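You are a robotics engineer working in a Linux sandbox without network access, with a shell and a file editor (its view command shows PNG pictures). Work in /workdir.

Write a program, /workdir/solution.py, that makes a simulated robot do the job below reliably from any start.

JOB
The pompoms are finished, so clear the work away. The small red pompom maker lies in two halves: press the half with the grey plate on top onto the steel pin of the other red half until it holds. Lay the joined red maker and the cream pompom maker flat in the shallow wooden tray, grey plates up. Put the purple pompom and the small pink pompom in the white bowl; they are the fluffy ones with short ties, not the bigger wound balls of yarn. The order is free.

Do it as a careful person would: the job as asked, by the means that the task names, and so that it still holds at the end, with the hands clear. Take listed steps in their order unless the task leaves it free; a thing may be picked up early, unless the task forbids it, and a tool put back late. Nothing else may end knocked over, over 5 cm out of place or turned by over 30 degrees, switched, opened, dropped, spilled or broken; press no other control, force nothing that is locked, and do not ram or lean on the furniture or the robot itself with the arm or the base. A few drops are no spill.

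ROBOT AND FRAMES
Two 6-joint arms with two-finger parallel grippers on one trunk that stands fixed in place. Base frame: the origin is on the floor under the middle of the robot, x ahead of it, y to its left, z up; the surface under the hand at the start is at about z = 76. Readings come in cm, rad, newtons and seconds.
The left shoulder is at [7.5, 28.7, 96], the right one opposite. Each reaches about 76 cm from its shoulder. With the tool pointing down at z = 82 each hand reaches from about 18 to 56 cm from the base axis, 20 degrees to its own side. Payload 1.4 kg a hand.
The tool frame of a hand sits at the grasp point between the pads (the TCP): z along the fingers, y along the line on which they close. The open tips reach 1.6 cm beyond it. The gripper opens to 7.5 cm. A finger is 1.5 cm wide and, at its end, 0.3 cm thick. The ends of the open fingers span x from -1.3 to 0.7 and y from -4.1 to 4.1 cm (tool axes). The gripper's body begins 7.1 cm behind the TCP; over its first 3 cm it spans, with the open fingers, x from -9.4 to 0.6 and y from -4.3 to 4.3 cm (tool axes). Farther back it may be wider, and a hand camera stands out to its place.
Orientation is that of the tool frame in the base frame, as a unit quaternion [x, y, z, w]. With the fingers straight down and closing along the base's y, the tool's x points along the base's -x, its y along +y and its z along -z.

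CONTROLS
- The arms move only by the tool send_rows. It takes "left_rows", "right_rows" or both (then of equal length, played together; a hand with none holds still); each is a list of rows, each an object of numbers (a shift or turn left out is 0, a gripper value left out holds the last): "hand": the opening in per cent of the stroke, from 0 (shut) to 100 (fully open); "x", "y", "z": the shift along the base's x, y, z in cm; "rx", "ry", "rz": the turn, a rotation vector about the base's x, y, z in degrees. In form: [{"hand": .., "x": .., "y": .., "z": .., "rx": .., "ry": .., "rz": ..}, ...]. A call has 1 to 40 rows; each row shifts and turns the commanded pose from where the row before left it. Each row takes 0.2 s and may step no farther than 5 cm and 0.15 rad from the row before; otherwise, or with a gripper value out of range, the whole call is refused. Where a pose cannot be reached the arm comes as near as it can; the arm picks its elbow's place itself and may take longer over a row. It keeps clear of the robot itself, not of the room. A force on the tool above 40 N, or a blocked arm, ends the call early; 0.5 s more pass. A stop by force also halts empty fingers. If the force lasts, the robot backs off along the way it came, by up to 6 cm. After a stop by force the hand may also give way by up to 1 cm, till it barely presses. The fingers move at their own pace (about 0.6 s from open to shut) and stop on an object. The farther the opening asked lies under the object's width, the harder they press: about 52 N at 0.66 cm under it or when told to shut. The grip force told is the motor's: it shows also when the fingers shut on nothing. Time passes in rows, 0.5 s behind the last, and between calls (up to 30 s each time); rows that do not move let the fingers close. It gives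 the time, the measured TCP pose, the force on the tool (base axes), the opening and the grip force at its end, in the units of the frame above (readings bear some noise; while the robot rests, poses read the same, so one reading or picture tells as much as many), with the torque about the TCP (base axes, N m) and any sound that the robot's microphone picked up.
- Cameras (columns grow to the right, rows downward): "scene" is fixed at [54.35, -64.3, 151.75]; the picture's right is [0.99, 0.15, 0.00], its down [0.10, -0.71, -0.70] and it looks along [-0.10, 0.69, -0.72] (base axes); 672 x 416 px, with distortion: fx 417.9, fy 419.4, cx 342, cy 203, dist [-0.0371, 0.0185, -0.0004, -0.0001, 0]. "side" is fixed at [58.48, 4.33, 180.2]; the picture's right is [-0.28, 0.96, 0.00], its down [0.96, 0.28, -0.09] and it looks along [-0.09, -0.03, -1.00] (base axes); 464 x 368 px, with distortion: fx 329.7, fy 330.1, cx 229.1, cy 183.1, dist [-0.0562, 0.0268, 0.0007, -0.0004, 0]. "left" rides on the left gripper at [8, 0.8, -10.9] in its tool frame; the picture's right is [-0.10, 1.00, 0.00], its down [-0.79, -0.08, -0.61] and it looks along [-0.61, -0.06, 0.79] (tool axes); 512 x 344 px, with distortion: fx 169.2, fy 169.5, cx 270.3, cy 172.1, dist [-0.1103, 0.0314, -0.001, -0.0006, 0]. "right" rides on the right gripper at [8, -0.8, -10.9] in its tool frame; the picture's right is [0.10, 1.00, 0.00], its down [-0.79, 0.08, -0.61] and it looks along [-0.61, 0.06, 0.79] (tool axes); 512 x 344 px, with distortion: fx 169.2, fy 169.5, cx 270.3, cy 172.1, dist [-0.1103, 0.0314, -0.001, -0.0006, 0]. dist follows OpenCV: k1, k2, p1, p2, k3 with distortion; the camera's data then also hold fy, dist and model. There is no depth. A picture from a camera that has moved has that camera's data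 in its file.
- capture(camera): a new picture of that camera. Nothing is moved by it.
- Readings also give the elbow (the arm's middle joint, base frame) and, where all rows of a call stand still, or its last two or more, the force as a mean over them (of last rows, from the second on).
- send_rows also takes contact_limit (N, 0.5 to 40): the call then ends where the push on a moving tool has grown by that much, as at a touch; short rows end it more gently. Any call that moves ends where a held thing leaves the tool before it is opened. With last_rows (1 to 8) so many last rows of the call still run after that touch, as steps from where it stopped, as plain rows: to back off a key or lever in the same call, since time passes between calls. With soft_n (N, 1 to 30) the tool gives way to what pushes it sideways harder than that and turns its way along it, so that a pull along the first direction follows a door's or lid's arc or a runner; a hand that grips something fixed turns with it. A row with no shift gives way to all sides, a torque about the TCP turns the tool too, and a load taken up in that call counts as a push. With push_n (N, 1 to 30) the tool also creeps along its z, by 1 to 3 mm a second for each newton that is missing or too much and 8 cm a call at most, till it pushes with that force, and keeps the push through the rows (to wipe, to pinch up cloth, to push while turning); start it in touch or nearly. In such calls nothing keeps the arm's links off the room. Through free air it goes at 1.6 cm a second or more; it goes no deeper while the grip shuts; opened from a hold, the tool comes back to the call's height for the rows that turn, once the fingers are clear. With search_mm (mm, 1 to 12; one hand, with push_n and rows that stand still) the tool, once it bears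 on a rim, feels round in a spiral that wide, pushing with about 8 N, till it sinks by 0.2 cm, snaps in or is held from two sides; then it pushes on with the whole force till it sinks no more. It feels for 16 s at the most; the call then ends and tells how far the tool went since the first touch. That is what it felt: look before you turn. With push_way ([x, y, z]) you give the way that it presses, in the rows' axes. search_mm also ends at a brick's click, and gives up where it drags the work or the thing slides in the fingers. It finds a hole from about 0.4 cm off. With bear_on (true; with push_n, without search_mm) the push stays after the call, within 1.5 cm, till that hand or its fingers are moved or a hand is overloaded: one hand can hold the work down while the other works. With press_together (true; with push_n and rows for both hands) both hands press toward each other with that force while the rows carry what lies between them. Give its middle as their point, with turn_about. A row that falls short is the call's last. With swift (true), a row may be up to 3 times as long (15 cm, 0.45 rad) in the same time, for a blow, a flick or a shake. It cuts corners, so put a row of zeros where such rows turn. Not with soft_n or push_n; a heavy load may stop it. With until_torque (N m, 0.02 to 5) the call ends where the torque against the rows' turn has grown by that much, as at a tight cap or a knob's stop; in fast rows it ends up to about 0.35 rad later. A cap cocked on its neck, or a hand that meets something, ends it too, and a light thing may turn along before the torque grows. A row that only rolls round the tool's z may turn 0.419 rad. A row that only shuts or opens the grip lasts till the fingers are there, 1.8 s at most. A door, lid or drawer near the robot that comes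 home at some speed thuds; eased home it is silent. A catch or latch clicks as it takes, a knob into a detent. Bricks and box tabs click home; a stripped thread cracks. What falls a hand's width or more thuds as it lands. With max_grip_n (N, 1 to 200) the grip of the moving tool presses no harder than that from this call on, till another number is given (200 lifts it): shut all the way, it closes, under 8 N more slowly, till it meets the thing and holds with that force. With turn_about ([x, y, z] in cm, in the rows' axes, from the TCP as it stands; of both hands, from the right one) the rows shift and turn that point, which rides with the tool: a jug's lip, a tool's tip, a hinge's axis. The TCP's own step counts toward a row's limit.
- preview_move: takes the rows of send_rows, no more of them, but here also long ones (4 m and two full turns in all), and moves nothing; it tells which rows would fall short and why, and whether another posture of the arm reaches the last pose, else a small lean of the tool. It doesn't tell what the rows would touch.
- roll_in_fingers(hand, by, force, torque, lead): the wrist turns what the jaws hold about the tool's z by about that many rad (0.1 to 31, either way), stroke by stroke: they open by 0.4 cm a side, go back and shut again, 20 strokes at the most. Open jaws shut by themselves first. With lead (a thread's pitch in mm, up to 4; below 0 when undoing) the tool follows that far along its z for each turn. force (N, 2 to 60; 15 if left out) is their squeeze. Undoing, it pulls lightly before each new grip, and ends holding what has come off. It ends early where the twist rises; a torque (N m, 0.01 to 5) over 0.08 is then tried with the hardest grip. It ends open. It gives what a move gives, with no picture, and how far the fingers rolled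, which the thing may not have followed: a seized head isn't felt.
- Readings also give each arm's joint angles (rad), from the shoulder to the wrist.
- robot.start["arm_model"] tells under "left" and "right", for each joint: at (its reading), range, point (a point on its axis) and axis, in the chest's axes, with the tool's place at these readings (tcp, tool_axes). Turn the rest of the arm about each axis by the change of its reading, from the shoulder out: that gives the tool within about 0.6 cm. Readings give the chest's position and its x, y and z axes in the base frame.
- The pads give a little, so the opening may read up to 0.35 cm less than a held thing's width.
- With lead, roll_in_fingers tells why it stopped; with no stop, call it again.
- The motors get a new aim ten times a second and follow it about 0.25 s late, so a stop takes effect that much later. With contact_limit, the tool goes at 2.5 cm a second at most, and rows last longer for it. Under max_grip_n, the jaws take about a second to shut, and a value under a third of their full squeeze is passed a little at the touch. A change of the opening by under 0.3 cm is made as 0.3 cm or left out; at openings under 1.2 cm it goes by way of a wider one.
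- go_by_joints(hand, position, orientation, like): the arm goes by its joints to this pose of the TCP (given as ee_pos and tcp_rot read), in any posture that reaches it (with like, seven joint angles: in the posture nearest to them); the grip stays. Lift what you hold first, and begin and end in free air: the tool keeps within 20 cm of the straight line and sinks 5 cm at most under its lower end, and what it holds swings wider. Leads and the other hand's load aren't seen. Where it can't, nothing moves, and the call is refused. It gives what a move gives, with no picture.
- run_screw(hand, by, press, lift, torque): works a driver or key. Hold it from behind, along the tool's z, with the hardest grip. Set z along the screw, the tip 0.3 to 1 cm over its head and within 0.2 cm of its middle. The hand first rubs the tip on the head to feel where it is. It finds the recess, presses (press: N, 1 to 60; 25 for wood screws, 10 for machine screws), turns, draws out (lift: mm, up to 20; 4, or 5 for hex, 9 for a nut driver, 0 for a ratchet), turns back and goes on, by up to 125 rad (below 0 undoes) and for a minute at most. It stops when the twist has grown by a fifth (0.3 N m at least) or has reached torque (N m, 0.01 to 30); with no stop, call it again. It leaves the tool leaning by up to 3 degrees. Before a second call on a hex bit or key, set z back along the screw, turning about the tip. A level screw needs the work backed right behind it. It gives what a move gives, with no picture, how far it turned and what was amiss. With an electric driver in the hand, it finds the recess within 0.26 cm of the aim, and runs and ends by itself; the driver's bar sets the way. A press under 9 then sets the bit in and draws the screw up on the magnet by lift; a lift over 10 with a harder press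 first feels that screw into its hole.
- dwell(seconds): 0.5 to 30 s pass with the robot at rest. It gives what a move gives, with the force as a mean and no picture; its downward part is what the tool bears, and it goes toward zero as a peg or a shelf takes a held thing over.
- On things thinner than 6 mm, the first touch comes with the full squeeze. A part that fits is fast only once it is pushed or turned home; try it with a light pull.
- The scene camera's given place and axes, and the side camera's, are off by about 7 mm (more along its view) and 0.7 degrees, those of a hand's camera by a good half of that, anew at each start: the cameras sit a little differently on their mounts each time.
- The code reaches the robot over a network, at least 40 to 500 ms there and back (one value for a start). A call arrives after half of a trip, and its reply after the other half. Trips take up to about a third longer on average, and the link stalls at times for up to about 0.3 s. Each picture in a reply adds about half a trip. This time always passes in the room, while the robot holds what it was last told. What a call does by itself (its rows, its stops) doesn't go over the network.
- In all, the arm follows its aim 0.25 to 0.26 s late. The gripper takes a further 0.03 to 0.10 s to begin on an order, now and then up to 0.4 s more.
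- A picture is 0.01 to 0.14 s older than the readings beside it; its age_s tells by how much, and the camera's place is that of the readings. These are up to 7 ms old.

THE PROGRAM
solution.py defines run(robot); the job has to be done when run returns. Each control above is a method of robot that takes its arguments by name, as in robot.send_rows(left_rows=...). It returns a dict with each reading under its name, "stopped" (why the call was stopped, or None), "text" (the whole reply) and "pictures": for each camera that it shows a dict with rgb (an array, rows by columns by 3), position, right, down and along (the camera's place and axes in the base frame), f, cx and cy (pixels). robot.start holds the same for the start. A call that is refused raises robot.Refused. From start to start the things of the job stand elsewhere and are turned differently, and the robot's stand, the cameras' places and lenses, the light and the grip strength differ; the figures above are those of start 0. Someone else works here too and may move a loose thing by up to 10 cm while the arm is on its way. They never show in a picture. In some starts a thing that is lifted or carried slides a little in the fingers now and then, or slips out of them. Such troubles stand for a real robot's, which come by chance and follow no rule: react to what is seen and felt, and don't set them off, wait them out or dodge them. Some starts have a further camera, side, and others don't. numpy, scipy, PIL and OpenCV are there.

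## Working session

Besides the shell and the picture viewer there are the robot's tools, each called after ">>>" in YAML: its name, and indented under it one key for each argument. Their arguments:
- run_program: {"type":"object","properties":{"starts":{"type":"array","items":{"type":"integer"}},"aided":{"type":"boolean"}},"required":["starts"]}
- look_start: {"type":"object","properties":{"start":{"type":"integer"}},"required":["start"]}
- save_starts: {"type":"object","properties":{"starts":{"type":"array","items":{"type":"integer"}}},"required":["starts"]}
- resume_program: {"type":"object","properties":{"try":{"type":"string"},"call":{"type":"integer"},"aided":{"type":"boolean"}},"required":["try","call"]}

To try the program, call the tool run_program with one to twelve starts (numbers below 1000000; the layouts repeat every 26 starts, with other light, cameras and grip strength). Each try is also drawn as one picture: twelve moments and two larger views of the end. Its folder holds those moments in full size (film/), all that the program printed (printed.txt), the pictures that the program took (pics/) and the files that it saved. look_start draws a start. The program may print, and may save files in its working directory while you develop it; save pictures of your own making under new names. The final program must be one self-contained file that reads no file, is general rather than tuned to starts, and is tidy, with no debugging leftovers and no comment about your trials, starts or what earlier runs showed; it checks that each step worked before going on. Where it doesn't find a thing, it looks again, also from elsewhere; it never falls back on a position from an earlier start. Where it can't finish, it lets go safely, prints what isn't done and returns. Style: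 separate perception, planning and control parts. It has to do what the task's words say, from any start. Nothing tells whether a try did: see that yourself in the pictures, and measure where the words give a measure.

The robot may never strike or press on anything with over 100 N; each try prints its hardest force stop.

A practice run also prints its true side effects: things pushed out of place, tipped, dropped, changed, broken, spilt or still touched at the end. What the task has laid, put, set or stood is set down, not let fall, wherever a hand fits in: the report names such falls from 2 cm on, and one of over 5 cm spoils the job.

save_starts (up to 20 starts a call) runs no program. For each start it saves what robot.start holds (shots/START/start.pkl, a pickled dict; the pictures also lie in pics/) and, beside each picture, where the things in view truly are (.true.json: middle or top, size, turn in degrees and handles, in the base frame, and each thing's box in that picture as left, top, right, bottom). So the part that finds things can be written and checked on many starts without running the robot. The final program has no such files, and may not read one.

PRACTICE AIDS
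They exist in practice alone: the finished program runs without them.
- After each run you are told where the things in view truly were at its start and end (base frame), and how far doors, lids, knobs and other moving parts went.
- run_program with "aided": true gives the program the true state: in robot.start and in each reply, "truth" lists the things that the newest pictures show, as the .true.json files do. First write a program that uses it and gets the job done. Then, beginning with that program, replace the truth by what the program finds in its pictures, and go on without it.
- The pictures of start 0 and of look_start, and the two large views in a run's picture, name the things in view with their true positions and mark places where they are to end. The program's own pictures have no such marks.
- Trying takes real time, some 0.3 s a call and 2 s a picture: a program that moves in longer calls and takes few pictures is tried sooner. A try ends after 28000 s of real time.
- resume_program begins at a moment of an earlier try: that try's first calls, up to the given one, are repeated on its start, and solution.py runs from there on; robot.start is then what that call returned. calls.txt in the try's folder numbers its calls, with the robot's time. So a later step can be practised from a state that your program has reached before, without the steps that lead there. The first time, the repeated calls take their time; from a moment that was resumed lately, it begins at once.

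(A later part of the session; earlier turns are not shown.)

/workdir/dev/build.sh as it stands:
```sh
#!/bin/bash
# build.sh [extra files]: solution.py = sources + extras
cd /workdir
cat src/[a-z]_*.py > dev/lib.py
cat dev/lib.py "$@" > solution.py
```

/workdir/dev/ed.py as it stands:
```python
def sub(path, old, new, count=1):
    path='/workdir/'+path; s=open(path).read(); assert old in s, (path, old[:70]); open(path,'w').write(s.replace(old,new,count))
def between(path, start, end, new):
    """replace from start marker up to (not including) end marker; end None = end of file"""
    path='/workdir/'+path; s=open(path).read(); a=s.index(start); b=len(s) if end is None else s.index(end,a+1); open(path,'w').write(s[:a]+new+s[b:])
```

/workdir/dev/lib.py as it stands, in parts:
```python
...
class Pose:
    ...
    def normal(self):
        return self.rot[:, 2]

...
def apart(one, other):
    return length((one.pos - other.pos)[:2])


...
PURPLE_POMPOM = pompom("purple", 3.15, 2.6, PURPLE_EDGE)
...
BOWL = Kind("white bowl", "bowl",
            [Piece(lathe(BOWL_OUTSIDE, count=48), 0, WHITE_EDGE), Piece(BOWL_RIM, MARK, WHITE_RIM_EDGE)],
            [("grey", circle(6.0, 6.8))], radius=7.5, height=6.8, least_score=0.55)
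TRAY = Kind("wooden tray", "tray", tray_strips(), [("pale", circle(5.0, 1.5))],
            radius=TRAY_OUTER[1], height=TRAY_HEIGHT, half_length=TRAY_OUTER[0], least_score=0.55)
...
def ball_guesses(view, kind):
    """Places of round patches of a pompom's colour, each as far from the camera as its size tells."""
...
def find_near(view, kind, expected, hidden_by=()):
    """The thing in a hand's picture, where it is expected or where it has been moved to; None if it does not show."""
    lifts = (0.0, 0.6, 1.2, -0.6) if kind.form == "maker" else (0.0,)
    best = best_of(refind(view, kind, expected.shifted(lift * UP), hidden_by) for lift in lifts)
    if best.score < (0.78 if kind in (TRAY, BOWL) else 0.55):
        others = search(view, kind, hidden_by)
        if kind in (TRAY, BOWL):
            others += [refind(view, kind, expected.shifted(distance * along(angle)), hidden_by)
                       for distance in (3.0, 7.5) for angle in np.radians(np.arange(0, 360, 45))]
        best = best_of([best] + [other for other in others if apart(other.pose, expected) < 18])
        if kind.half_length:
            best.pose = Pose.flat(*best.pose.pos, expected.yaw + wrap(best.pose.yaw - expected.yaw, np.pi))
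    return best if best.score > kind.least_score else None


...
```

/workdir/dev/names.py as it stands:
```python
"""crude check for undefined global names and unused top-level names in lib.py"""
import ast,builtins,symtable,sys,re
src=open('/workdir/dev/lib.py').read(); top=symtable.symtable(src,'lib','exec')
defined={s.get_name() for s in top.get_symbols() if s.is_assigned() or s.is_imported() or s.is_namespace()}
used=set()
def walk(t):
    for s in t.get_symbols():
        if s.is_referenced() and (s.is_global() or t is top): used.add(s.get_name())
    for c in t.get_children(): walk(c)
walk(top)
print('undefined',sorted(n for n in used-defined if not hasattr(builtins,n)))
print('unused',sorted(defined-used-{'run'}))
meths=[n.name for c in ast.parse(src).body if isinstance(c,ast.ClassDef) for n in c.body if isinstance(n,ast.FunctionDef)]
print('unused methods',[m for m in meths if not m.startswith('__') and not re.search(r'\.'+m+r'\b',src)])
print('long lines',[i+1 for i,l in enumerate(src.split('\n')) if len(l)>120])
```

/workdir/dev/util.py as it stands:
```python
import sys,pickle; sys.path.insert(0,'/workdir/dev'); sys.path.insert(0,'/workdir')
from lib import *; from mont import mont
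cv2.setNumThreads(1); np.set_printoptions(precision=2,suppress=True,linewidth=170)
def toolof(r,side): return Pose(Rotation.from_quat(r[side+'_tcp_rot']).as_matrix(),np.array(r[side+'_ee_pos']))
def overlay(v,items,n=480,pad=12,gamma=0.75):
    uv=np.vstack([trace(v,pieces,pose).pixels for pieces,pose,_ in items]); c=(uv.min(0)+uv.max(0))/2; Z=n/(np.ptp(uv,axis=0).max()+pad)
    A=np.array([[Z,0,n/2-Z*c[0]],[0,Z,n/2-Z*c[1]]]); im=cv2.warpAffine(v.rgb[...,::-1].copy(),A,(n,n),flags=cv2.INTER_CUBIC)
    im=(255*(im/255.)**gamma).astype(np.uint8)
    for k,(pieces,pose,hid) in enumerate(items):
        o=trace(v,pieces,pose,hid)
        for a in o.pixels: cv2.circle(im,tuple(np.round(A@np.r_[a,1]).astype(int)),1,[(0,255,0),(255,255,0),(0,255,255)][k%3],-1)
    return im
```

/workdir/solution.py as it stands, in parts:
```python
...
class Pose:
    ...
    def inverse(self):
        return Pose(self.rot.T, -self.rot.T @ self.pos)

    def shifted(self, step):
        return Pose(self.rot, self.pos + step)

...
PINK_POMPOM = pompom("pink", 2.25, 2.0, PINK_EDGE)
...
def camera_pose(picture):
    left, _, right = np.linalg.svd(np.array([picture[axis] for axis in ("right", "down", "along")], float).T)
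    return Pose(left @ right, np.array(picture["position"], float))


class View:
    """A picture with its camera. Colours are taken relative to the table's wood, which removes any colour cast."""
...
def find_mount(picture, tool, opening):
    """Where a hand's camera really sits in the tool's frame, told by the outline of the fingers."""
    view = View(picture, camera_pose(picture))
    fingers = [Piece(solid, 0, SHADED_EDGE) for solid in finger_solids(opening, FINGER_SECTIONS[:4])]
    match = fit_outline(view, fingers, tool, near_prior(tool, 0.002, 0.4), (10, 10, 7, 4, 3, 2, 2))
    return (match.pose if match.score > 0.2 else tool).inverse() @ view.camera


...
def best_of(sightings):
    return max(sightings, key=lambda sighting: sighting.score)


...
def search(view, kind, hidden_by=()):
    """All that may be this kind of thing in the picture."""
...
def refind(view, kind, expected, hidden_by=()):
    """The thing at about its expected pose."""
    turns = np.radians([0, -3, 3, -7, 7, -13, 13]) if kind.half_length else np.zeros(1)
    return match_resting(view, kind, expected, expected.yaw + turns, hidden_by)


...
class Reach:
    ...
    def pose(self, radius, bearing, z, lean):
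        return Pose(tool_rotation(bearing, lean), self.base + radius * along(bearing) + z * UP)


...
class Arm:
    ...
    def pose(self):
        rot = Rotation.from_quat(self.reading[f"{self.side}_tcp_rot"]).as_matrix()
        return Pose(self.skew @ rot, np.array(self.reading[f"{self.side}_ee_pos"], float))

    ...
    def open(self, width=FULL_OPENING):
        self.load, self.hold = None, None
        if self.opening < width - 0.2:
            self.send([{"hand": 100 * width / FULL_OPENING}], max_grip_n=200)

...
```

```bash
cd /workdir && sed -n 484,560p solution.py && cat > dev/t56.py <<'EOF'
from util import *
import json
from PIL import Image
def load(f):
    p=json.load(open(f[:-4]+'.json')); p['rgb']=np.array(Image.open(f).convert('RGB')); return p
def nominal(side):
    s=1 if side=='right' else -1
    pic=dict(right=[0.10*s,1,0],down=[-0.79,0.08*s,-0.61],along=[-0.61,0.06*s,0.79],position=[8,-0.8*s,-10.9]); return camera_pose(pic)
def viewof(run,n,side='right',opening=7.5):
    p0=load(f'{run}/pics/000_{side}.png'); t0=camera_pose(p0)@nominal(side).inverse(); mount=find_mount(p0,t0,7.5); wood=View(p0,t0@mount,t0).wood
    p=load(f'{run}/pics/{n:03d}_{side}.png'); t=camera_pose(p)@nominal(side).inverse()
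    return View(p,t@mount,t,opening,wood,0.025)
if __name__=='__main__':
    ims=[]
    for run,ns in (('runs/032_start282870',(297,303,307,310)),('runs/032_start758217',(298,302,305,316))):
        for n in ns:
            v=viewof('/workdir/'+run,n); k=PINK_POMPOM
            ss=search(v,k); print(run,n,'tool',v.tool.pos,'cam',v.camera.pos)
            for s in ss: print('   ',s.pose.pos,round(s.score,2),round(s.seen_share,2))
            b=best_of(ss)
            for d in ([0,0,0],[1,1,0],[-1,-1,0],[1,-1,0],[-1,1,0],[0,0,1],[0,0,-1],[2,2,0],[-2,-2,0]):
                s=refind(v,k,b.pose.shifted(np.array(d,float))); print('      from',d,s.pose.pos,round(s.score,2),round(s.seen_share,2))
            ims.append(overlay(v,[(k.shape,b.pose,())],n=400,pad=60))
    cv2.imwrite('/workdir/v/s.png',np.vstack([np.hstack(ims[:4]),np.hstack(ims[4:])]))
EOF
cd dev && python3 t56.py
```

```text
    keep = facing & ~behind_wall & (np.abs(widths) > np.where(strips.facings[:, 2] > 0, 1.5, 4.0))
    return points[keep], pixels[keep], (normals * np.sign(widths)[:, None])[keep], strips.edges[keep]


def trace(view, shape, pose, hidden_by=(), spacing=1.5):
    points, pixels, normals, edges = (trace_strips(view, shape, pose) if isinstance(shape, Strips)
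                                      else trace_pieces(view, shape, pose, spacing))
    seen = view.shows(pixels) & ((points - view.camera.pos) @ view.camera.normal > 1)
    for hull in hidden_by:
        seen &= hull.distance(pixels) > 2.5
    return Outline(points[seen], pixels[seen], normals[seen], edges[seen], seen.mean() if len(seen) else 0.0)


def find_edges(view, outline, reach, blur):
    """For each outline point, how far along its normal the best edge lies (pixels) and how clear it is (0 to 1)."""
    span = max(1, round(2 * blur))
    steps = np.arange(-reach - 1 - span / 2, reach + 1.01 + span / 2, 0.5)
    values = view.sample(outline.pixels[:, None] + steps[:, None] * outline.normals[:, None])
    profile = np.einsum("nsc,nc->ns", values, outline.edges)
    drop, steps = profile[:, :-2 * span] - profile[:, 2 * span:], steps[span:-span]
    best = 2 + np.argmax((drop * np.exp(-0.5 * (steps / reach) ** 2))[:, 2:-2], axis=1)
    around = np.take_along_axis(drop, best[:, None] + np.arange(-2, 3), axis=1)
    weights = np.maximum(around - 0.35 * around[:, 2:3], 0) + 1e-9
    return steps[best] + weights @ np.linspace(-1, 1, 5) / weights.sum(axis=1), around[:, 2].clip(0, 1)


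@dataclass
class Match:
    """How well an outline lies on the picture's edges: on the whole, in its weakest fifth and at the thing's ends."""
    pose: Pose
    score: float = 0.0
    weakest: float = 0.0
    at_ends: float = 0.0
    seen_share: float = 0.0


def fit_outline(view, shape, pose, prior, reaches, hidden_by=(), roughness=0.12):
    """Move the pose till the outline lies on the picture's edges. prior(pose) gives further errors, in deviations."""
    slack = max(0.8, roughness * min(view.scale(pose.pos), 15.0))
    for reach in reaches:
        outline = trace(view, shape, pose, hidden_by)
        if len(outline.points) < 12:
            return Match(pose)
        offsets, clarity = find_edges(view, outline, reach, slack / 3)
        targets = outline.pixels + offsets[:, None] * outline.normals
        local = pose.inverse()(outline.points)
        deviation = max(0.3, reach / 4)

        def errors(step, base):
            moved = base.turned(rotation(step[:3])).shifted(step[3:])
            return np.r_[((view.project(moved(local)) - targets) * outline.normals).sum(axis=1), prior(moved)]

        for _ in range(3):
            now = errors(np.zeros(6), pose)
            slopes = np.array([(errors(1e-4 * axis, pose) - now) / 1e-4 for axis in np.eye(6)]).T
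            weights = np.ones(len(now))
            weights[:len(local)] = clarity / (1 + (now[:len(local)] / (1.5 * deviation)) ** 2) / (4 * deviation ** 2)
            weighted = slopes.T * weights
            step = -np.linalg.solve(weighted @ slopes + 1e-3 * np.eye(6), weighted @ now)
            pose = pose.turned(rotation(step[:3])).shifted(step[3:])
    outline = trace(view, shape, pose, hidden_by)
    if len(outline.points) < 12:
        return Match(pose)
    offsets, clarity = find_edges(view, outline, max(2.0, slack), slack / 3)
    hits, bearings = clarity * np.exp(-0.5 * (offsets / slack) ** 2), heading(pose.inverse()(outline.points))
    fifths = np.convolve(np.tile(hits[bearings.argsort()], 2), np.ones(len(hits) // 5), "valid") / (len(hits) // 5)
    ends = hits[np.abs(wrap(bearings, np.pi)) < 0.58]
    return Match(pose, hits.mean(), fifths.min(), ends.sum() / (len(ends) + 8), outline.seen_share)


def find_mount(picture, tool, opening):
    """Where a hand's camera really sits in the tool's frame, told by the outline of the fingers."""
    view = View(picture, camera_pose(picture))
    fingers = [Piece(solid, 0, SHADED_EDGE) for solid in finger_solids(opening, FINGER_SECTIONS[:4])]
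    match = fit_outline(view, fingers, tool, near_prior(tool, 0.002, 0.4), (10, 10, 7, 4, 3, 2, 2))
    return (match.pose if match.score > 0.2 else tool).inverse() @ view.camera

runs/032_start282870 297 tool [53.1  16.65 88.71] cam [43.67  6.72 89.54]
    [54.36 17.74 76.8 ] 0.19 1.0
    [54.25 17.7  76.84] 0.2 1.0
    [52.9  16.03 77.95] 0.94 1.0
      from [0, 0, 0] [52.84 15.99 77.99] 0.91 1.0
      from [1, 1, 0] [52.84 15.98 77.97] 0.91 1.0
      from [-1, -1, 0] [52.83 15.97 77.98] 0.94 1.0
      from [1, -1, 0] [52.81 15.98 78.  ] 0.91 1.0
      from [-1, 1, 0] [52.83 15.98 77.99] 0.91 1.0
      from [0, 0, 1] [52.91 16.05 77.94] 0.94 1.0
      from [0, 0, -1] [52.81 15.98 77.99] 0.9 1.0
      from [2, 2, 0] [52.81 15.99 77.99] 0.91 1.0
      from [-2, -2, 0] [52.9  16.03 77.95] 0.94 1.0
runs/032_start282870 303 tool [53.48 17.29 83.68] cam [44.11  7.27 83.57]
    [54.42 19.31 76.57] 0.13 1.0
    [66.23 30.56 75.64] 0.0 1.0
    [62.82 28.04 75.8 ] 0.0 1.0
    [59.32 22.82 76.25] 0.0 1.0
    [59.49 25.37 75.67] 0.0 1.0
    [52.61 16.15 77.5 ] 0.92 1.0
      from [0, 0, 0] [52.62 16.16 77.5 ] 0.92 1.0
      from [1, 1, 0] [52.61 16.15 77.5 ] 0.92 1.0
      from [-1, -1, 0] [52.61 16.16 77.5 ] 0.93 1.0
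      from [1, -1, 0] [52.63 16.16 77.49] 0.92 1.0
      from [-1, 1, 0] [52.61 16.15 77.5 ] 0.92 1.0
      from [0, 0, 1] [52.62 16.14 77.49] 0.93 1.0
      from [0, 0, -1] [52.63 16.18 77.49] 0.86 1.0
      from [2, 2, 0] [52.63 16.17 77.49] 0.93 1.0
      from [-2, -2, 0] [52.61 16.14 77.5 ] 0.93 1.0
runs/032_start282870 307 tool [53.81 17.98 83.82] cam [44.43  7.96 83.86]
    [54.99 18.7  77.04] 0.07 1.0
    [60.76 23.41 75.74] 0.0 1.0
    [58.64 24.35 75.61] 0.0 1.0
    [55.43 20.4  76.29] 0.02 1.0
    [58.88 22.3  76.21] 0.0 1.0
    [52.62 16.26 77.55] 0.91 1.0
      from [0, 0, 0] [52.62 16.26 77.55] 0.91 1.0
      from [1, 1, 0] [52.62 16.28 77.54] 0.91 1.0
      from [-1, -1, 0] [52.64 16.29 77.53] 0.92 1.0
      from [1, -1, 0] [52.64 16.28 77.53] 0.91 1.0
      from [-1, 1, 0] [52.64 16.28 77.54] 0.91 1.0
      from [0, 0, 1] [52.61 16.25 77.55] 0.92 1.0
      from [0, 0, -1] [53.94 17.76 77.26] 0.64 1.0
      from [2, 2, 0] [54.51 18.43 77.12] 0.67 1.0
      from [-2, -2, 0] [52.62 16.27 77.54] 0.92 1.0
runs/032_start282870 310 tool [54.18 18.32 83.62] cam [44.81  8.29 83.68]
    [55.4  19.18 76.81] 0.06 1.0
    [61.37 25.11 75.65] 0.0 1.0
    [59.79 22.36 75.88] 0.0 1.0
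    [57.13 20.13 76.4 ] 0.0 1.0
    [58.66 22.04 76.1 ] 0.0 1.0
    [52.62 16.24 77.42] 0.92 1.0
      from [0, 0, 0] [52.61 16.24 77.42] 0.92 1.0
      from [1, 1, 0] [52.64 16.28 77.4 ] 0.91 1.0
      from [-1, -1, 0] [52.63 16.27 77.4 ] 0.92 1.0
      from [1, -1, 0] [52.65 16.26 77.41] 0.92 1.0
      from [-1, 1, 0] [52.62 16.25 77.42] 0.92 1.0
      from [0, 0, 1] [52.61 16.22 77.42] 0.92 1.0
      from [0, 0, -1] [52.64 16.29 77.4 ] 0.85 1.0
      from [2, 2, 0] [53.24 16.94 77.3 ] 0.76 1.0
      from [-2, -2, 0] [50.81 14.38 77.73] 0.4 1.0
runs/032_start758217 298 tool [54.69 16.45 88.88] cam [45.75  6.64 88.92]
    [55.12 19.54 76.13] 0.05 1.0
    [54.43 18.67 76.63] 0.09 1.0
    [52.64 16.09 78.14] 0.93 1.0
      from [0, 0, 0] [52.63 16.06 78.16] 0.92 1.0
      from [1, 1, 0] [52.66 16.07 78.15] 0.92 1.0
      from [-1, -1, 0] [52.63 16.06 78.14] 0.92 1.0
      from [1, -1, 0] [52.63 16.07 78.14] 0.93 1.0
      from [-1, 1, 0] [52.55 16.05 78.17] 0.93 1.0
      from [0, 0, 1] [52.64 16.08 78.16] 0.93 1.0
      from [0, 0, -1] [52.64 16.06 78.16] 0.92 1.0
      from [2, 2, 0] [52.64 16.06 78.14] 0.92 1.0
      from [-2, -2, 0] [52.62 16.07 78.15] 0.92 1.0
runs/032_start758217 302 tool [53.75 17.63 83.32] cam [44.88  7.76 83.53]
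    [55.21 20.58 76.73] 0.0 1.0
    [65.3  30.12 75.89] 0.0 1.0
    [61.79 28.08 75.84] 0.0 1.0
    [60.12 22.93 76.05] 0.0 1.0
    [60.25 23.08 76.03] 0.0 1.0
    [52.47 16.23 77.7 ] 0.92 1.0
      from [0, 0, 0] [52.46 16.23 77.7 ] 0.92 1.0
      from [1, 1, 0] [53.86 17.96 77.46] 0.69 1.0
      from [-1, -1, 0] [52.48 16.26 77.68] 0.92 1.0
      from [1, -1, 0] [52.48 16.26 77.68] 0.91 1.0
      from [-1, 1, 0] [52.46 16.23 77.7 ] 0.92 1.0
      from [0, 0, 1] [52.12 15.76 77.74] 0.83 1.0
      from [0, 0, -1] [54.24 18.4  77.38] 0.59 1.0
      from [2, 2, 0] [53.81 17.95 77.48] 0.69 1.0
      from [-2, -2, 0] [52.45 16.19 77.7 ] 0.92 1.0
runs/032_start758217 305 tool [54.36 17.16 83.01] cam [45.44  7.34 83.33]
    [56.49 21.21 76.73] 0.0 1.0
    [67.09 31.28 75.66] 0.0 1.0
    [62.09 28.64 75.83] 0.0 1.0
    [58.72 21.6  76.45] 0.0 1.0
    [62.05 24.94 75.99] 0.0 1.0
    [52.76 15.95 77.64] 0.92 1.0
      from [0, 0, 0] [52.76 15.94 77.64] 0.92 1.0
      from [1, 1, 0] [54.01 17.54 77.44] 0.66 1.0
      from [-1, -1, 0] [52.75 15.93 77.65] 0.92 1.0
      from [1, -1, 0] [52.76 15.95 77.64] 0.92 1.0
      from [-1, 1, 0] [52.76 15.94 77.64] 0.92 1.0
      from [0, 0, 1] [51.39 14.41 77.81] 0.45 1.0
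      from [0, 0, -1] [54.05 17.87 77.39] 0.6 1.0
      from [2, 2, 0] [54.69 18.51 77.3 ] 0.66 1.0
      from [-2, -2, 0] [52.74 15.9  77.64] 0.92 1.0
runs/032_start758217 316 tool [53.   14.64 88.2 ] cam [46.85  2.91 89.21]
    [55.16 20.53 75.93] 0.02 1.0
    [54.69 20.49 76.  ] 0.08 1.0
    [52.71 15.91 78.11] 0.92 1.0
      from [0, 0, 0] [52.7  15.89 78.11] 0.92 1.0
      from [1, 1, 0] [52.7  15.91 78.11] 0.92 1.0
      from [-1, -1, 0] [52.72 15.91 78.1 ] 0.92 1.0
      from [1, -1, 0] [52.71 15.9  78.11] 0.92 1.0
      from [-1, 1, 0] [52.68 15.9  78.11] 0.92 1.0
      from [0, 0, 1] [52.71 15.85 78.12] 0.96 1.0
      from [0, 0, -1] [52.71 15.92 78.09] 0.91 1.0
      from [2, 2, 0] [52.7  15.88 78.11] 0.91 1.0
      from [-2, -2, 0] [52.71 15.89 78.12] 0.92 1.0
```

View /workdir/v/s.png

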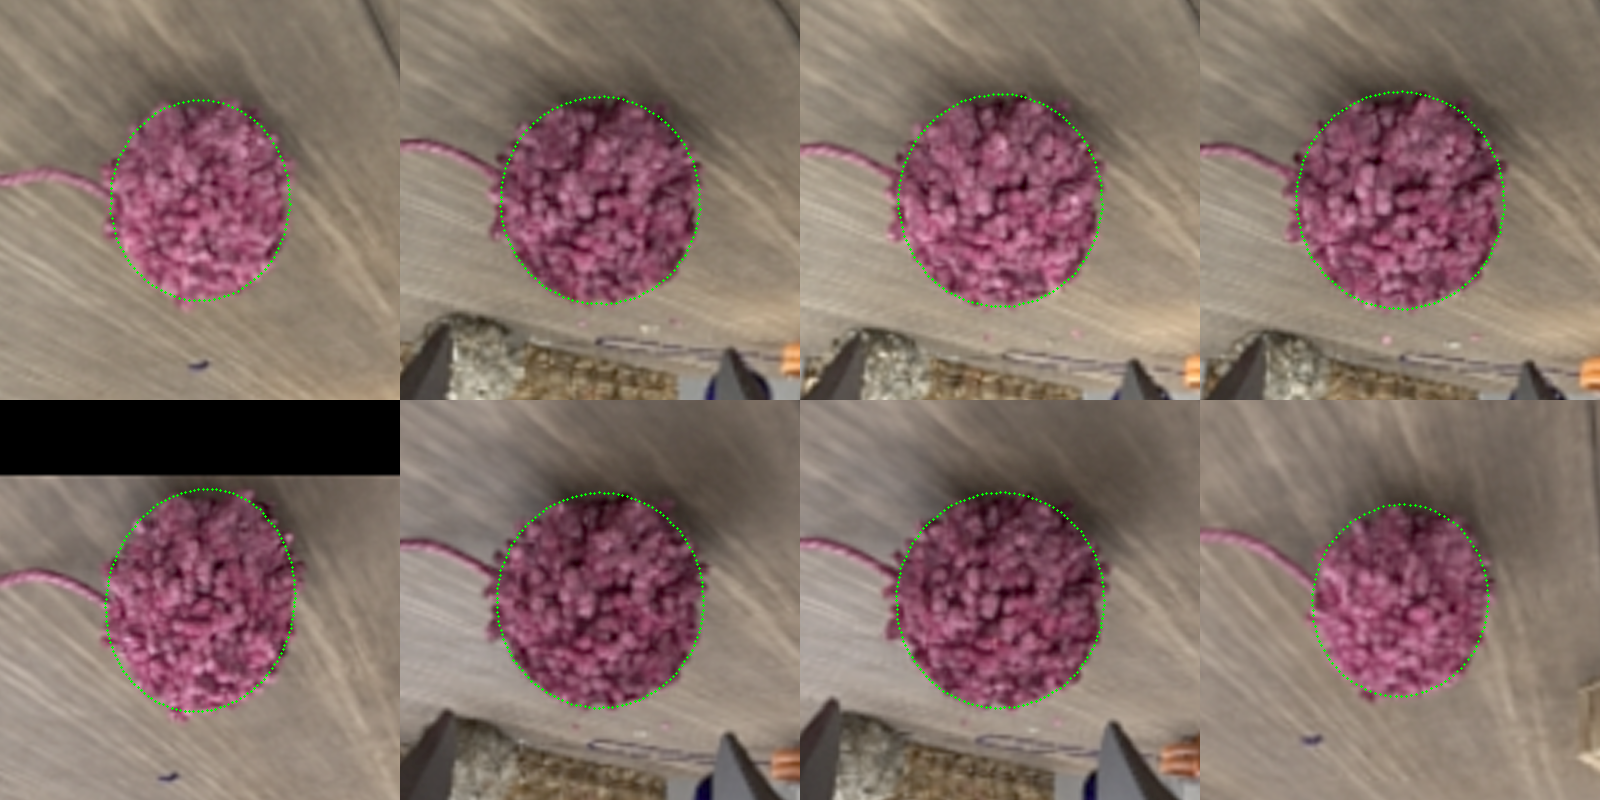

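```bash
cd /workdir/dev && cp lib.py oldlib.py && python3 - <<'EOF'
from ed import *
sub('src/c_perception.py','''    if best.score < (0.78 if kind in (TRAY, BOWL) else 0.55):
''','''    if best.score < (0.55 if kind.form == "maker" else 0.78):
''')
EOF
cd /workdir && cat src/[a-z]_*.py > dev/lib.py && cat > dev/t57.py <<'EOF'
"""old against new find_near on pompoms, with the expected pose set off"""
from t56 import *
import oldlib,glob,os,time
from multiprocessing import Pool
def one(run):
    out=[]; rng=np.random.default_rng(len(run))
    fs=sorted(f for f in glob.glob(run+'/pics/*.png') if f.endswith(('right.png','left.png')))
    for f in fs:
        n,side=os.path.basename(f)[:-4].split('_'); n=int(n)
        if n<150: continue
        v=viewof(run,n,side)
        if v.tool.pos[2]>91: continue
        for k,ko in ((PINK_POMPOM,oldlib.PINK_POMPOM),(PURPLE_POMPOM,oldlib.PURPLE_POMPOM)):
            gs=[g for g in ball_guesses(v,k) if apart(g,v.tool)<4 and v.tool.pos[2]-g.pos[2]>k.height]
            if not gs: continue
            b=best_of([refind(v,k,g) for g in gs])
            if b.score<0.4: continue
            for t in range(4):
                guess=b.pose.shifted(rng.normal(0,[1,1,0.6])); row=[]
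                for m,kk in ((oldlib,ko),(lib,k)):
                    t0=time.time(); s=m.find_near(v,kk,guess); row+=[np.nan if s is None else apart(s.pose,b.pose),0 if s is None else s.score,time.time()-t0]
                out.append((os.path.basename(run),n,k.name,b.score,row))
    return out
import lib
if __name__=='__main__':
    runs=sorted(glob.glob('/workdir/runs/029_*')+glob.glob('/workdir/runs/032_*'))
    with Pool(2) as p: res=sum(p.map(one,runs,chunksize=1),[])
    a=np.array([r[4] for r in res]); print(len(a),'fits; best scores',np.percentile([r[3] for r in res],[0,5,25,50,75]))
    for k,name in ((0,'old'),(3,'new')): print(name,'none',np.isnan(a[:,k]).sum(),'off>0.5',(a[:,k]>0.5).sum(),'off>1',(a[:,k]>1).sum(),'time',a[:,k+2].mean())
    for r in res:
        if not (np.array(r[4])[[0,3]]<0.5).all(): print(r[0],r[1],r[2],round(r[3],2),np.round(r[4],2))
EOF
cd dev && timeout 570 python3 t57.py
```

```text
272 fits; best scores [0.8  0.83 0.9  0.93 0.95]
old none 0 off>0.5 7 off>1 7 time 0.022497738985454336
new none 0 off>0.5 0 off>1 0 time 0.02602255782660316
032_start282870 297 pink pompom 0.94 [2.23 0.64 0.02 0.   0.94 0.13]
032_start282870 303 pink pompom 0.92 [3.12 0.68 0.02 0.   0.92 0.2 ]
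032_start282870 356 pink pompom 0.88 [1.67 0.62 0.02 0.   0.88 0.16]
032_start283937 293 pink pompom 0.94 [2.33 0.64 0.02 0.   0.94 0.13]
032_start357150 370 pink pompom 0.82 [1.31 0.67 0.01 0.   0.82 0.14]
032_start758217 298 pink pompom 0.93 [1.14 0.73 0.02 0.   0.93 0.13]
032_start9321 254 purple pompom 0.93 [1.6  0.63 0.02 0.   0.93 0.16]
```

```bash
cd /workdir && dev/build.sh && diff solution.py dev/final_032.py; cp solution.py dev/final_033.py; python3 dev/names.py 2>&1 | tail -5; python3 -c "import solution"; rm -rf __pycache__; ls runs | sed 's/.*start//' | sort -u | grep -xE "534710|339165|919070|349203|309814|335737|653224|509368|37002|615686|707235|283049"
```

```text
752c752
<     if best.score < (0.55 if kind.form == "maker" else 0.78):
---
>     if best.score < (0.78 if kind in (TRAY, BOWL) else 0.55):
undefined []
unused []
unused methods []
long lines []
```

>>> run_program:
  starts: [534710,339165,919070,349203,309814,335737,653224,509368,37002,615686,707235,283049]

```text
start 534710: the program ran to its end; ended at 582 s after 357 calls; force stops 0; side effects: none; picture: runs/033_start534710/film.png
truly, at the start (base frame, cm): pompom maker middle [45.4, -0.5, 76.8], turned 25.0 degrees; wooden tray top [32.9, 20.8, 76.3], turned 117.0 degrees; pompom middle [65.9, -10.2, 78.6]; bowl top [56.3, -33.0, 76.8], turned 169.0 degrees; pompom middle [53.3, 10.0, 78.0]; pompom maker half middle [41.0, -22.0, 76.8], turned -90.0 degrees; red first upper arch middle [40.3, -22.4, 76.5], turned to 0.0 degrees (shut 0.0, open 180.0); red second upper arch middle [41.7, -21.7, 76.5], turned to 0.0 degrees (shut 0.0, open 180.0); wooden tray middle [32.9, 20.8, 77.5], turned 117.0 degrees; red second lower arch middle [44.8, 0.0, 77.1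], turned to 0.0 degrees (shut 0.0, open 180.0); red first lower arch middle [46.0, -1.0, 77.1], turned to 0.0 degrees (shut 0.0, open 180.0); cream first upper arch middle [55.9, -4.3, 78.1], turned to 0.0 degrees (shut 0.0, open 180.0); pompom maker half middle [57.0, -4.0, 78.5], turned -90.0 degrees; cream first lower arch middle [55.9, -4.3, 77.2], turned to 0.0 degrees (shut 0.0, open 180.0); cereal bowl middle [56.3, -33.0, 79.4], turned 169.0 degrees; cream second upper arch middle [58.1, -3.7, 78.1], turned to 0.0 degrees (shut 0.0, open 180.0)
truly, at the end (base frame, cm): wooden tray top [32.9, 20.8, 76.3], turned 117.0 degrees; pompom middle [57.9, -31.8, 79.8]; bowl top [56.3, -33.0, 76.8], turned 169.0 degrees; pompom middle [53.1, -33.7, 79.8]; pompom maker half middle [29.1, 25.9, 78.9], turned -109.0 degrees; cream first upper arch middle [27.9, 26.0, 78.5], turned to 0.0 degrees (shut 0.0, open 180.0); cream second upper arch middle [30.2, 25.9, 78.5], turned to 0.0 degrees (shut 0.0, open 180.0); cream first lower arch middle [27.9, 26.0, 77.6], turned to 0.0 degrees (shut 0.0, open 180.0); cream second lower arch middle [30.2, 25.9, 77.6], turned to 0.0 degrees (shut 0.0, open 180.0); wooden tray middle [32.9, 20.8, 77.5], turned 117.0 degrees; orange first upper arch middle [54.9, 40.4, 78.1], turned to 0.0 degrees (shut 0.0, open 180.0); comb middle [52.5, 58.0, 76.2], turned -82.0 degrees; orange first lower arch middle [54.9, 40.4, 77.2], turned to 0.0 degrees (shut 0.0, open 180.0); pompom maker half middle [56.5, 40.5, 78.5], turned -98.0 degrees; red second upper arch middle [34.6, 14.8, 78.6], turned to -0.0 degrees (shut 0.0, open 180.0); cereal bowl middle [56.3, -33.0, 79.4], turned 169.0 degrees
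truly, parts that move: red first upper arch turns from 0 (shut) to 180 (open) degrees: 0 at the start, 0 to 0 on the way, 0 at the end; red second upper arch turns from 0 (shut) to 180 (open) degrees: 0 at the start, 0 to 0 on the way, -0 at the end; red second lower arch turns from 0 (shut) to 180 (open) degrees: 0 at the start, 0 to 0 on the way, 0 at the end; red first lower arch turns from 0 (shut) to 180 (open) degrees: 0 at the start, 0 to 0 on the way, 0 at the end; cream first upper arch turns from 0 (shut) to 180 (open) degrees: 0 at the start, 0 to 0 on the way, 0 at the end; cream first lower arch turns from 0 (shut) to 180 (open) degrees: 0 at the start, 0 to 0 on the way, 0 at the end; cream second upper arch turns from 0 (shut) to 180 (open) degrees: 0 at the start, 0 to 0 on the way, 0 at the end; orange first upper arch turns from 0 (shut) to 180 (open) degrees: 0 at the start, 0 to 0 on the way, 0 at the end
Done: both makers lie in the tray and both pompoms in the bowl.

start 339165: the program ran to its end; ended at 619 s after 382 calls; force stops 0; side effects: none; picture: runs/033_start339165/film.png
truly, at the start (base frame, cm): pompom maker middle [52.2, -11.7, 76.8], turned 95.0 degrees; wooden tray top [34.3, 31.9, 76.3], turned 68.0 degrees; pompom middle [65.9, -5.2, 78.6]; bowl top [60.4, -26.4, 76.8], turned 87.0 degrees; pompom middle [53.3, 15.0, 78.0]; wooden tray middle [34.3, 31.9, 77.5], turned 68.0 degrees; pompom tie middle [58.0, 12.3, 76.4]; cream first upper arch middle [55.9, 0.7, 78.1], turned to 0.0 degrees (shut 0.0, open 180.0); pompom maker half middle [57.0, 1.0, 78.5], turned -90.0 degrees; index card middle [52.5, -60.5, 76.1], turned -87.0 degrees; cream first lower arch middle [55.9, 0.7, 77.2], turned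 to 0.0 degrees (shut 0.0, open 180.0); pompom maker half middle [41.0, -17.0, 76.8], turned -90.0 degrees; red first upper arch middle [40.3, -17.3, 76.5], turned to 0.0 degrees (shut 0.0, open 180.0); cream second upper arch middle [58.1, 1.3, 78.1], turned to 0.0 degrees (shut 0.0, open 180.0); cream second lower arch middle [58.1, 1.3, 77.2], turned to 0.0 degrees (shut 0.0, open 180.0); red second upper arch middle [41.7, -16.7, 76.5], turned to 0.0 degrees (shut 0.0, open 180.0)
truly, at the end (base frame, cm): wooden tray top [34.3, 31.9, 76.3], turned 68.0 degrees; pompom middle [62.0, -25.8, 79.7]; bowl top [60.4, -26.4, 76.8], turned 87.0 degrees; pompom middle [56.8, -25.0, 80.5]; pompom maker half middle [36.5, 37.8, 78.9], turned -82.0 degrees; red first upper arch middle [35.9, 37.3, 78.6], turned to 0.0 degrees (shut 0.0, open 180.0); red second upper arch middle [37.2, 38.2, 78.6], turned to 0.0 degrees (shut 0.0, open 180.0); red second lower arch middle [35.9, 37.3, 77.5], turned to 0.0 degrees (shut 0.0, open 180.0); red first lower arch middle [37.2, 38.2, 77.5], turned to 0.0 degrees (shut 0.0, open 180.0); wooden tray middle [34.3, 31.9, 77.5], turned 68.0 degrees; pompom maker half middle [32.4, 26.8, 78.9], turned -67.0 degrees; cream second upper arch middle [33.3, 27.5, 78.5], turned to 0.0 degrees (shut 0.0, open 180.0); cream first upper arch middle [31.5, 26.0, 78.5], turned to 0.0 degrees (shut 0.0, open 180.0); cream second lower arch middle [33.3, 27.5, 77.6], turned to 0.0 degrees (shut 0.0, open 180.0); cream first lower arch middle [31.5, 26.0, 77.6], turned to 0.0 degrees (shut 0.0, open 180.0); orange first upper arch middle [54.9, 45.4, 78.1], turned to 0.0 degrees (shut 0.0, open 180.0)
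truly, parts that move: cream first upper arch turns from 0 (shut) to 180 (open) degrees: 0 at the start, 0 to 0 on the way, 0 at the end; cream first lower arch turns from 0 (shut) to 180 (open) degrees: 0 at the start, 0 to 0 on the way, 0 at the end; red first upper arch turns from 0 (shut) to 180 (open) degrees: 0 at the start, 0 to 0 on the way, 0 at the end; cream second upper arch turns from 0 (shut) to 180 (open) degrees: 0 at the start, 0 to 0 on the way, 0 at the end; cream second lower arch turns from 0 (shut) to 180 (open) degrees: 0 at the start, 0 to 0 on the way, 0 at the end; red second upper arch turns from 0 (shut) to 180 (open) degrees: 0 at the start, 0 to 0 on the way, 0 at the end; orange first upper arch turns from 0 (shut) to 180 (open) degrees: 0 at the start, 0 to 0 on the way, 0 at the end; orange first lower arch turns from 0 (shut) to 180 (open) degrees: 0 at the start, 0 to 0 on the way, 0 at the end
Done: both makers lie in the tray and both pompoms in the bowl.

start 919070: the program ran to its end; ended at 433 s after 281 calls; force stops 0; side effects: none; picture: runs/033_start919070/film.png
truly, at the start (base frame, cm): pompom maker middle [44.3, -14.5, 76.8], turned 67.0 degrees; wooden tray top [29.3, 15.5, 76.3], turned 77.0 degrees; pompom middle [60.9, -10.2, 78.6]; bowl top [55.8, -30.4, 76.8], turned -86.0 degrees; pompom middle [48.3, 10.0, 78.0]; wooden tray middle [29.3, 15.5, 77.5], turned 77.0 degrees; cream first upper arch middle [50.9, -4.3, 78.1], turned to 0.0 degrees (shut 0.0, open 180.0); pompom maker half middle [52.0, -4.0, 78.5], turned -90.0 degrees; cream first lower arch middle [50.9, -4.3, 77.2], turned to 0.0 degrees (shut 0.0, open 180.0); pompom tie middle [53.0, 7.3, 76.4]; red second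 lower arch middle [43.5, -14.6, 77.1], turned to 0.0 degrees (shut 0.0, open 180.0); cream second upper arch middle [53.1, -3.7, 78.1], turned to 0.0 degrees (shut 0.0, open 180.0); red first lower arch middle [45.1, -14.5, 77.1], turned to 0.0 degrees (shut 0.0, open 180.0); cream second lower arch middle [53.1, -3.7, 77.2], turned to 0.0 degrees (shut 0.0, open 180.0); index card middle [47.5, -65.5, 76.1], turned -87.0 degrees; pompom maker half middle [36.0, -22.0, 76.8], turned -90.0 degrees
truly, at the end (base frame, cm): wooden tray top [29.3, 15.5, 76.3], turned 77.0 degrees; pompom middle [57.6, -30.3, 79.5]; bowl top [55.8, -30.4, 76.8], turned -86.0 degrees; pompom middle [52.3, -30.3, 80.1]; pompom maker half middle [30.2, 21.0, 78.9], turned -118.0 degrees; cream first upper arch middle [29.1, 21.2, 78.5], turned to 0.0 degrees (shut 0.0, open 180.0); cream first lower arch middle [29.1, 21.2, 77.6], turned to 0.0 degrees (shut 0.0, open 180.0); cream second upper arch middle [31.3, 20.7, 78.5], turned to 0.0 degrees (shut 0.0, open 180.0); cream second lower arch middle [31.3, 20.7, 77.6], turned to 0.0 degrees (shut 0.0, open 180.0); orange first upper arch middle [49.9, 40.4, 78.1], turned to 0.0 degrees (shut 0.0, open 180.0); orange first lower arch middle [49.9, 40.4, 77.2], turned to 0.0 degrees (shut 0.0, open 180.0); pompom maker half middle [51.5, 40.5, 78.5], turned -98.0 degrees; comb middle [47.5, 58.0, 76.2], turned -82.0 degrees; pompom maker middle [51.5, 40.5, 76.8], turned -98.0 degrees; orange second upper arch middle [53.1, 40.6, 78.1], turned to -0.0 degrees (shut 0.0, open 180.0); orange second lower arch middle [53.1, 40.6, 77.2], turned to -0.0 degrees (shut 0.0, open 180.0)
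truly, parts that move: cream first upper arch turns from 0 (shut) to 180 (open) degrees: 0 at the start, 0 to 0 on the way, 0 at the end; cream first lower arch turns from 0 (shut) to 180 (open) degrees: 0 at the start, 0 to 0 on the way, 0 at the end; red second lower arch turns from 0 (shut) to 180 (open) degrees: 0 at the start, 0 to 0 on the way, 0 at the end; cream second upper arch turns from 0 (shut) to 180 (open) degrees: 0 at the start, 0 to 0 on the way, 0 at the end; red first lower arch turns from 0 (shut) to 180 (open) degrees: 0 at the start, 0 to 0 on the way, 0 at the end; cream second lower arch turns from 0 (shut) to 180 (open) degrees: 0 at the start, 0 to 0 on the way, 0 at the end; orange first upper arch turns from 0 (shut) to 180 (open) degrees: 0 at the start, 0 to 0 on the way, 0 at the end; orange first lower arch turns from 0 (shut) to 180 (open) degrees: 0 at the start, 0 to 0 on the way, 0 at the end
Done: both makers lie in the tray and both pompoms in the bowl.

start 349203: the program ran to its end; ended at 469 s after 300 calls; force stops 0; side effects: none; picture: runs/033_start349203/film.png
truly, at the start (base frame, cm): pompom maker middle [42.9, -10.0, 76.8], turned -166.0 degrees; wooden tray top [33.9, 20.0, 76.3], turned -153.0 degrees; pompom middle [65.9, -10.2, 78.6]; bowl top [69.4, -28.5, 76.8], turned -104.0 degrees; pompom middle [53.3, 10.0, 78.0]; pompom maker half middle [41.0, -22.0, 76.8], turned -90.0 degrees; wooden tray middle [33.9, 20.0, 77.5], turned -153.0 degrees; red first upper arch middle [40.3, -22.4, 76.5], turned to 0.0 degrees (shut 0.0, open 180.0); red second upper arch middle [41.7, -21.7, 76.5], turned to 0.0 degrees (shut 0.0, open 180.0); red first lower arch middle [42.4, -9.4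, 77.1], turned to 0.0 degrees (shut 0.0, open 180.0); red second lower arch middle [43.4, -10.6, 77.1], turned to 0.0 degrees (shut 0.0, open 180.0); cream first upper arch middle [55.9, -4.3, 78.1], turned to 0.0 degrees (shut 0.0, open 180.0); pompom maker half middle [57.0, -4.0, 78.5], turned -90.0 degrees; cream first lower arch middle [55.9, -4.3, 77.2], turned to 0.0 degrees (shut 0.0, open 180.0); pompom tie middle [58.0, 7.3, 76.4]; cream second upper arch middle [58.1, -3.7, 78.1], turned to 0.0 degrees (shut 0.0, open 180.0)
truly, at the end (base frame, cm): wooden tray top [33.9, 20.0, 76.3], turned -152.0 degrees; pompom middle [71.2, -28.4, 79.6]; bowl top [69.6, -28.6, 76.8], turned -104.0 degrees; pompom middle [66.1, -28.8, 79.8]; pompom maker half middle [39.1, 21.5, 78.9], turned -107.0 degrees; cream first upper arch middle [38.0, 21.5, 78.5], turned to 0.0 degrees (shut 0.0, open 180.0); cream first lower arch middle [38.0, 21.5, 77.6], turned to 0.0 degrees (shut 0.0, open 180.0); wooden tray middle [33.9, 20.0, 77.5], turned -152.0 degrees; cream second upper arch middle [40.3, 21.5, 78.5], turned to 0.0 degrees (shut 0.0, open 180.0); cream second lower arch middle [40.3, 21.5, 77.6], turned to 0.0 degrees (shut 0.0, open 180.0); red second upper arch middle [29.8, 15.3, 78.6], turned to -0.0 degrees (shut 0.0, open 180.0); pompom maker half middle [30.1, 14.6, 78.9], turned -3.0 degrees; red second lower arch middle [29.8, 15.3, 77.5], turned to -0.0 degrees (shut 0.0, open 180.0); orange first upper arch middle [54.9, 40.4, 78.1], turned to 0.0 degrees (shut 0.0, open 180.0); orange first lower arch middle [54.9, 40.4, 77.2], turned to 0.0 degrees (shut 0.0, open 180.0); red first upper arch middle [30.5, 13.9, 78.6], turned to 0.0 degrees (shut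 0.0, open 180.0)
truly, parts that move: red first upper arch turns from 0 (shut) to 180 (open) degrees: 0 at the start, 0 to 0 on the way, 0 at the end; red second upper arch turns from 0 (shut) to 180 (open) degrees: 0 at the start, 0 to 0 on the way, -0 at the end; red first lower arch turns from 0 (shut) to 180 (open) degrees: 0 at the start, 0 to 0 on the way, 0 at the end; red second lower arch turns from 0 (shut) to 180 (open) degrees: 0 at the start, 0 to 0 on the way, -0 at the end; cream first upper arch turns from 0 (shut) to 180 (open) degrees: 0 at the start, 0 to 0 on the way, 0 at the end; cream first lower arch turns from 0 (shut) to 180 (open) degrees: 0 at the start, 0 to 0 on the way, 0 at the end; cream second upper arch turns from 0 (shut) to 180 (open) degrees: 0 at the start, 0 to 0 on the way, 0 at the end; orange first upper arch turns from 0 (shut) to 180 (open) degrees: 0 at the start, 0 to 0 on the way, 0 at the end
Done: both makers lie in the tray and both pompoms in the bowl.

start 309814: the program ran to its end; ended at 437 s after 279 calls; force stops 0; side effects: none; picture: runs/033_start309814/film.png
truly, at the start (base frame, cm): pompom maker middle [32.1, -3.6, 76.8], turned 135.0 degrees; wooden tray top [33.5, 19.1, 76.3], turned 74.0 degrees; pompom middle [65.9, -5.2, 78.6]; bowl top [68.1, -24.6, 76.8], turned -2.0 degrees; pompom middle [53.3, 15.0, 78.0]; red second lower arch middle [31.9, -4.3, 77.1], turned to 0.0 degrees (shut 0.0, open 180.0); red first lower arch middle [32.3, -2.9, 77.1], turned to 0.0 degrees (shut 0.0, open 180.0); wooden tray middle [33.5, 19.1, 77.5], turned 74.0 degrees; pompom maker half middle [41.0, -17.0, 76.8], turned -90.0 degrees; red first upper arch middle [40.3, -17.4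, 76.5], turned to 0.0 degrees (shut 0.0, open 180.0); red second upper arch middle [41.7, -16.7, 76.5], turned to 0.0 degrees (shut 0.0, open 180.0); cream first upper arch middle [55.9, 0.7, 78.1], turned to 0.0 degrees (shut 0.0, open 180.0); pompom maker half middle [57.0, 1.0, 78.5], turned -90.0 degrees; cream first lower arch middle [55.9, 0.7, 77.2], turned to 0.0 degrees (shut 0.0, open 180.0); cream second upper arch middle [58.1, 1.3, 78.1], turned to 0.0 degrees (shut 0.0, open 180.0); pompom tie middle [58.0, 12.3, 76.4]
truly, at the end (base frame, cm): pompom maker middle [30.0, 13.2, 77.2], turned -42.0 degrees; wooden tray top [33.5, 19.1, 76.3], turned 74.0 degrees; pompom maker middle [36.7, 25.0, 77.2], turned -31.0 degrees; pompom middle [69.4, -24.5, 79.7]; bowl top [68.1, -24.6, 76.8], turned -2.0 degrees; pompom middle [64.0, -24.6, 80.4]; cream second upper arch middle [37.0, 26.1, 78.5], turned to 0.0 degrees (shut 0.0, open 180.0); pompom maker half middle [36.7, 25.0, 78.9], turned -31.0 degrees; cream second lower arch middle [37.0, 26.1, 77.6], turned to 0.0 degrees (shut 0.0, open 180.0); cream first upper arch middle [36.5, 23.9, 78.5], turned to 0.0 degrees (shut 0.0, open 180.0); cream first lower arch middle [36.5, 23.9, 77.6], turned to 0.0 degrees (shut 0.0, open 180.0); wooden tray middle [33.5, 19.1, 77.5], turned 74.0 degrees; orange first upper arch middle [54.9, 45.4, 78.1], turned to 0.0 degrees (shut 0.0, open 180.0); orange first lower arch middle [54.9, 45.4, 77.2], turned to 0.0 degrees (shut 0.0, open 180.0); pompom maker half middle [56.5, 45.5, 78.5], turned -98.0 degrees; index card middle [52.5, -60.5, 76.1], turned -87.0 degrees
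truly, parts that move: red second lower arch turns from 0 (shut) to 180 (open) degrees: 0 at the start, 0 to 0 on the way, 0 at the end; red first lower arch turns from 0 (shut) to 180 (open) degrees: 0 at the start, 0 to 0 on the way, -0 at the end; red first upper arch turns from 0 (shut) to 180 (open) degrees: 0 at the start, 0 to 0 on the way, 0 at the end; red second upper arch turns from 0 (shut) to 180 (open) degrees: 0 at the start, 0 to 0 on the way, 0 at the end; cream first upper arch turns from 0 (shut) to 180 (open) degrees: 0 at the start, 0 to 0 on the way, 0 at the end; cream first lower arch turns from 0 (shut) to 180 (open) degrees: 0 at the start, 0 to 0 on the way, 0 at the end; cream second upper arch turns from 0 (shut) to 180 (open) degrees: 0 at the start, 0 to 0 on the way, 0 at the end; orange first upper arch turns from 0 (shut) to 180 (open) degrees: 0 at the start, 0 to 0 on the way, 0 at the end
Done: both makers lie in the tray and both pompoms in the bowl.

start 335737: the program ran to its end; ended at 554 s after 350 calls; force stops 0; side effects: none; picture: runs/033_start335737/film.png
truly, at the start (base frame, cm): pompom maker middle [30.3, 5.3, 76.8], turned -73.0 degrees; wooden tray top [34.8, 28.5, 76.3], turned -49.0 degrees; pompom middle [65.9, -0.2, 78.6]; bowl top [51.3, -9.0, 76.8], turned 91.0 degrees; pompom middle [53.3, 20.0, 78.0]; red second lower arch middle [30.8, 5.8, 77.1], turned to 0.0 degrees (shut 0.0, open 180.0); red first lower arch middle [29.8, 4.8, 77.1], turned to 0.0 degrees (shut 0.0, open 180.0); wooden tray middle [34.8, 28.5, 77.5], turned -49.0 degrees; pompom maker half middle [41.0, -12.0, 76.8], turned -90.0 degrees; red first upper arch middle [40.3, -12.4, 76.5], turned to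 0.0 degrees (shut 0.0, open 180.0); red second upper arch middle [41.7, -11.7, 76.5], turned to 0.0 degrees (shut 0.0, open 180.0); cereal bowl middle [51.3, -9.0, 79.4], turned 91.0 degrees; cream first upper arch middle [55.9, 5.7, 78.1], turned to 0.0 degrees (shut 0.0, open 180.0); pompom maker half middle [57.0, 6.0, 78.5], turned -90.0 degrees; cream first lower arch middle [55.9, 5.7, 77.2], turned to 0.0 degrees (shut 0.0, open 180.0); pompom tie middle [58.0, 17.3, 76.4]
truly, at the end (base frame, cm): wooden tray top [34.8, 28.5, 76.3], turned -49.0 degrees; pompom middle [52.7, -9.6, 79.5]; bowl top [51.3, -9.0, 76.8], turned 91.0 degrees; pompom middle [48.6, -6.1, 80.3]; pompom maker half middle [31.2, 33.3, 78.9], turned -108.0 degrees; red first upper arch middle [30.5, 33.1, 78.6], turned to 0.0 degrees (shut 0.0, open 180.0); red second upper arch middle [32.0, 33.4, 78.6], turned to 0.0 degrees (shut 0.0, open 180.0); red first lower arch middle [30.5, 33.1, 77.5], turned to 0.0 degrees (shut 0.0, open 180.0); red second lower arch middle [32.0, 33.4, 77.5], turned to 0.0 degrees (shut 0.0, open 180.0); wooden tray middle [34.8, 28.5, 77.5], turned -49.0 degrees; cream first upper arch middle [38.1, 24.1, 78.5], turned to 0.0 degrees (shut 0.0, open 180.0); pompom maker half middle [39.2, 24.1, 78.9], turned -107.0 degrees; cream first lower arch middle [38.1, 24.1, 77.6], turned to 0.0 degrees (shut 0.0, open 180.0); cream second upper arch middle [40.4, 24.1, 78.5], turned to 0.0 degrees (shut 0.0, open 180.0); cream second lower arch middle [40.4, 24.1, 77.6], turned to 0.0 degrees (shut 0.0, open 180.0); orange first upper arch middle [54.9, 50.4, 78.1], turned to 0.0 degrees (shut 0.0, open 180.0)
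truly, parts that move: red second lower arch turns from 0 (shut) to 180 (open) degrees: 0 at the start, 0 to 0 on the way, 0 at the end; red first lower arch turns from 0 (shut) to 180 (open) degrees: 0 at the start, 0 to 0 on the way, 0 at the end; red first upper arch turns from 0 (shut) to 180 (open) degrees: 0 at the start, 0 to 0 on the way, 0 at the end; red second upper arch turns from 0 (shut) to 180 (open) degrees: 0 at the start, 0 to 0 on the way, 0 at the end; cream first upper arch turns from 0 (shut) to 180 (open) degrees: 0 at the start, 0 to 0 on the way, 0 at the end; cream first lower arch turns from 0 (shut) to 180 (open) degrees: 0 at the start, 0 to 0 on the way, 0 at the end; cream second upper arch turns from 0 (shut) to 180 (open) degrees: 0 at the start, 0 to 0 on the way, 0 at the end; cream second lower arch turns from 0 (shut) to 180 (open) degrees: 0 at the start, 0 to 0 on the way, 0 at the end
Looking again: the purple pompom has moved.
Done: both makers lie in the tray and both pompoms in the bowl.

start 653224: the program ran to its end; ended at 629 s after 373 calls; force stops 0; side effects: none; picture: runs/033_start653224/film.png
truly, at the start (base frame, cm): pompom maker middle [51.8, -3.1, 76.8], turned 114.0 degrees; wooden tray top [41.0, 17.2, 76.3], turned 95.0 degrees; pompom middle [70.9, -5.2, 78.6]; bowl top [68.4, -25.9, 76.8], turned 67.0 degrees; pompom middle [58.3, 15.0, 78.0]; pompom maker half middle [46.0, -17.0, 76.8], turned -90.0 degrees; wooden tray middle [41.0, 17.2, 77.5], turned 95.0 degrees; red first upper arch middle [45.3, -17.4, 76.5], turned to 0.0 degrees (shut 0.0, open 180.0); red second upper arch middle [46.7, -16.7, 76.5], turned to 0.0 degrees (shut 0.0, open 180.0); red second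 lower arch middle [51.3, -3.7, 77.1], turned to 0.0 degrees (shut 0.0, open 180.0); red first lower arch middle [52.3, -2.5, 77.1], turned to 0.0 degrees (shut 0.0, open 180.0); cream first upper arch middle [60.9, 0.7, 78.1], turned to 0.0 degrees (shut 0.0, open 180.0); pompom maker half middle [62.0, 1.0, 78.5], turned -90.0 degrees; cream first lower arch middle [60.9, 0.7, 77.2], turned to 0.0 degrees (shut 0.0, open 180.0); cream second upper arch middle [63.1, 1.3, 78.1], turned to 0.0 degrees (shut 0.0, open 180.0); pompom tie middle [63.0, 12.3, 76.4]
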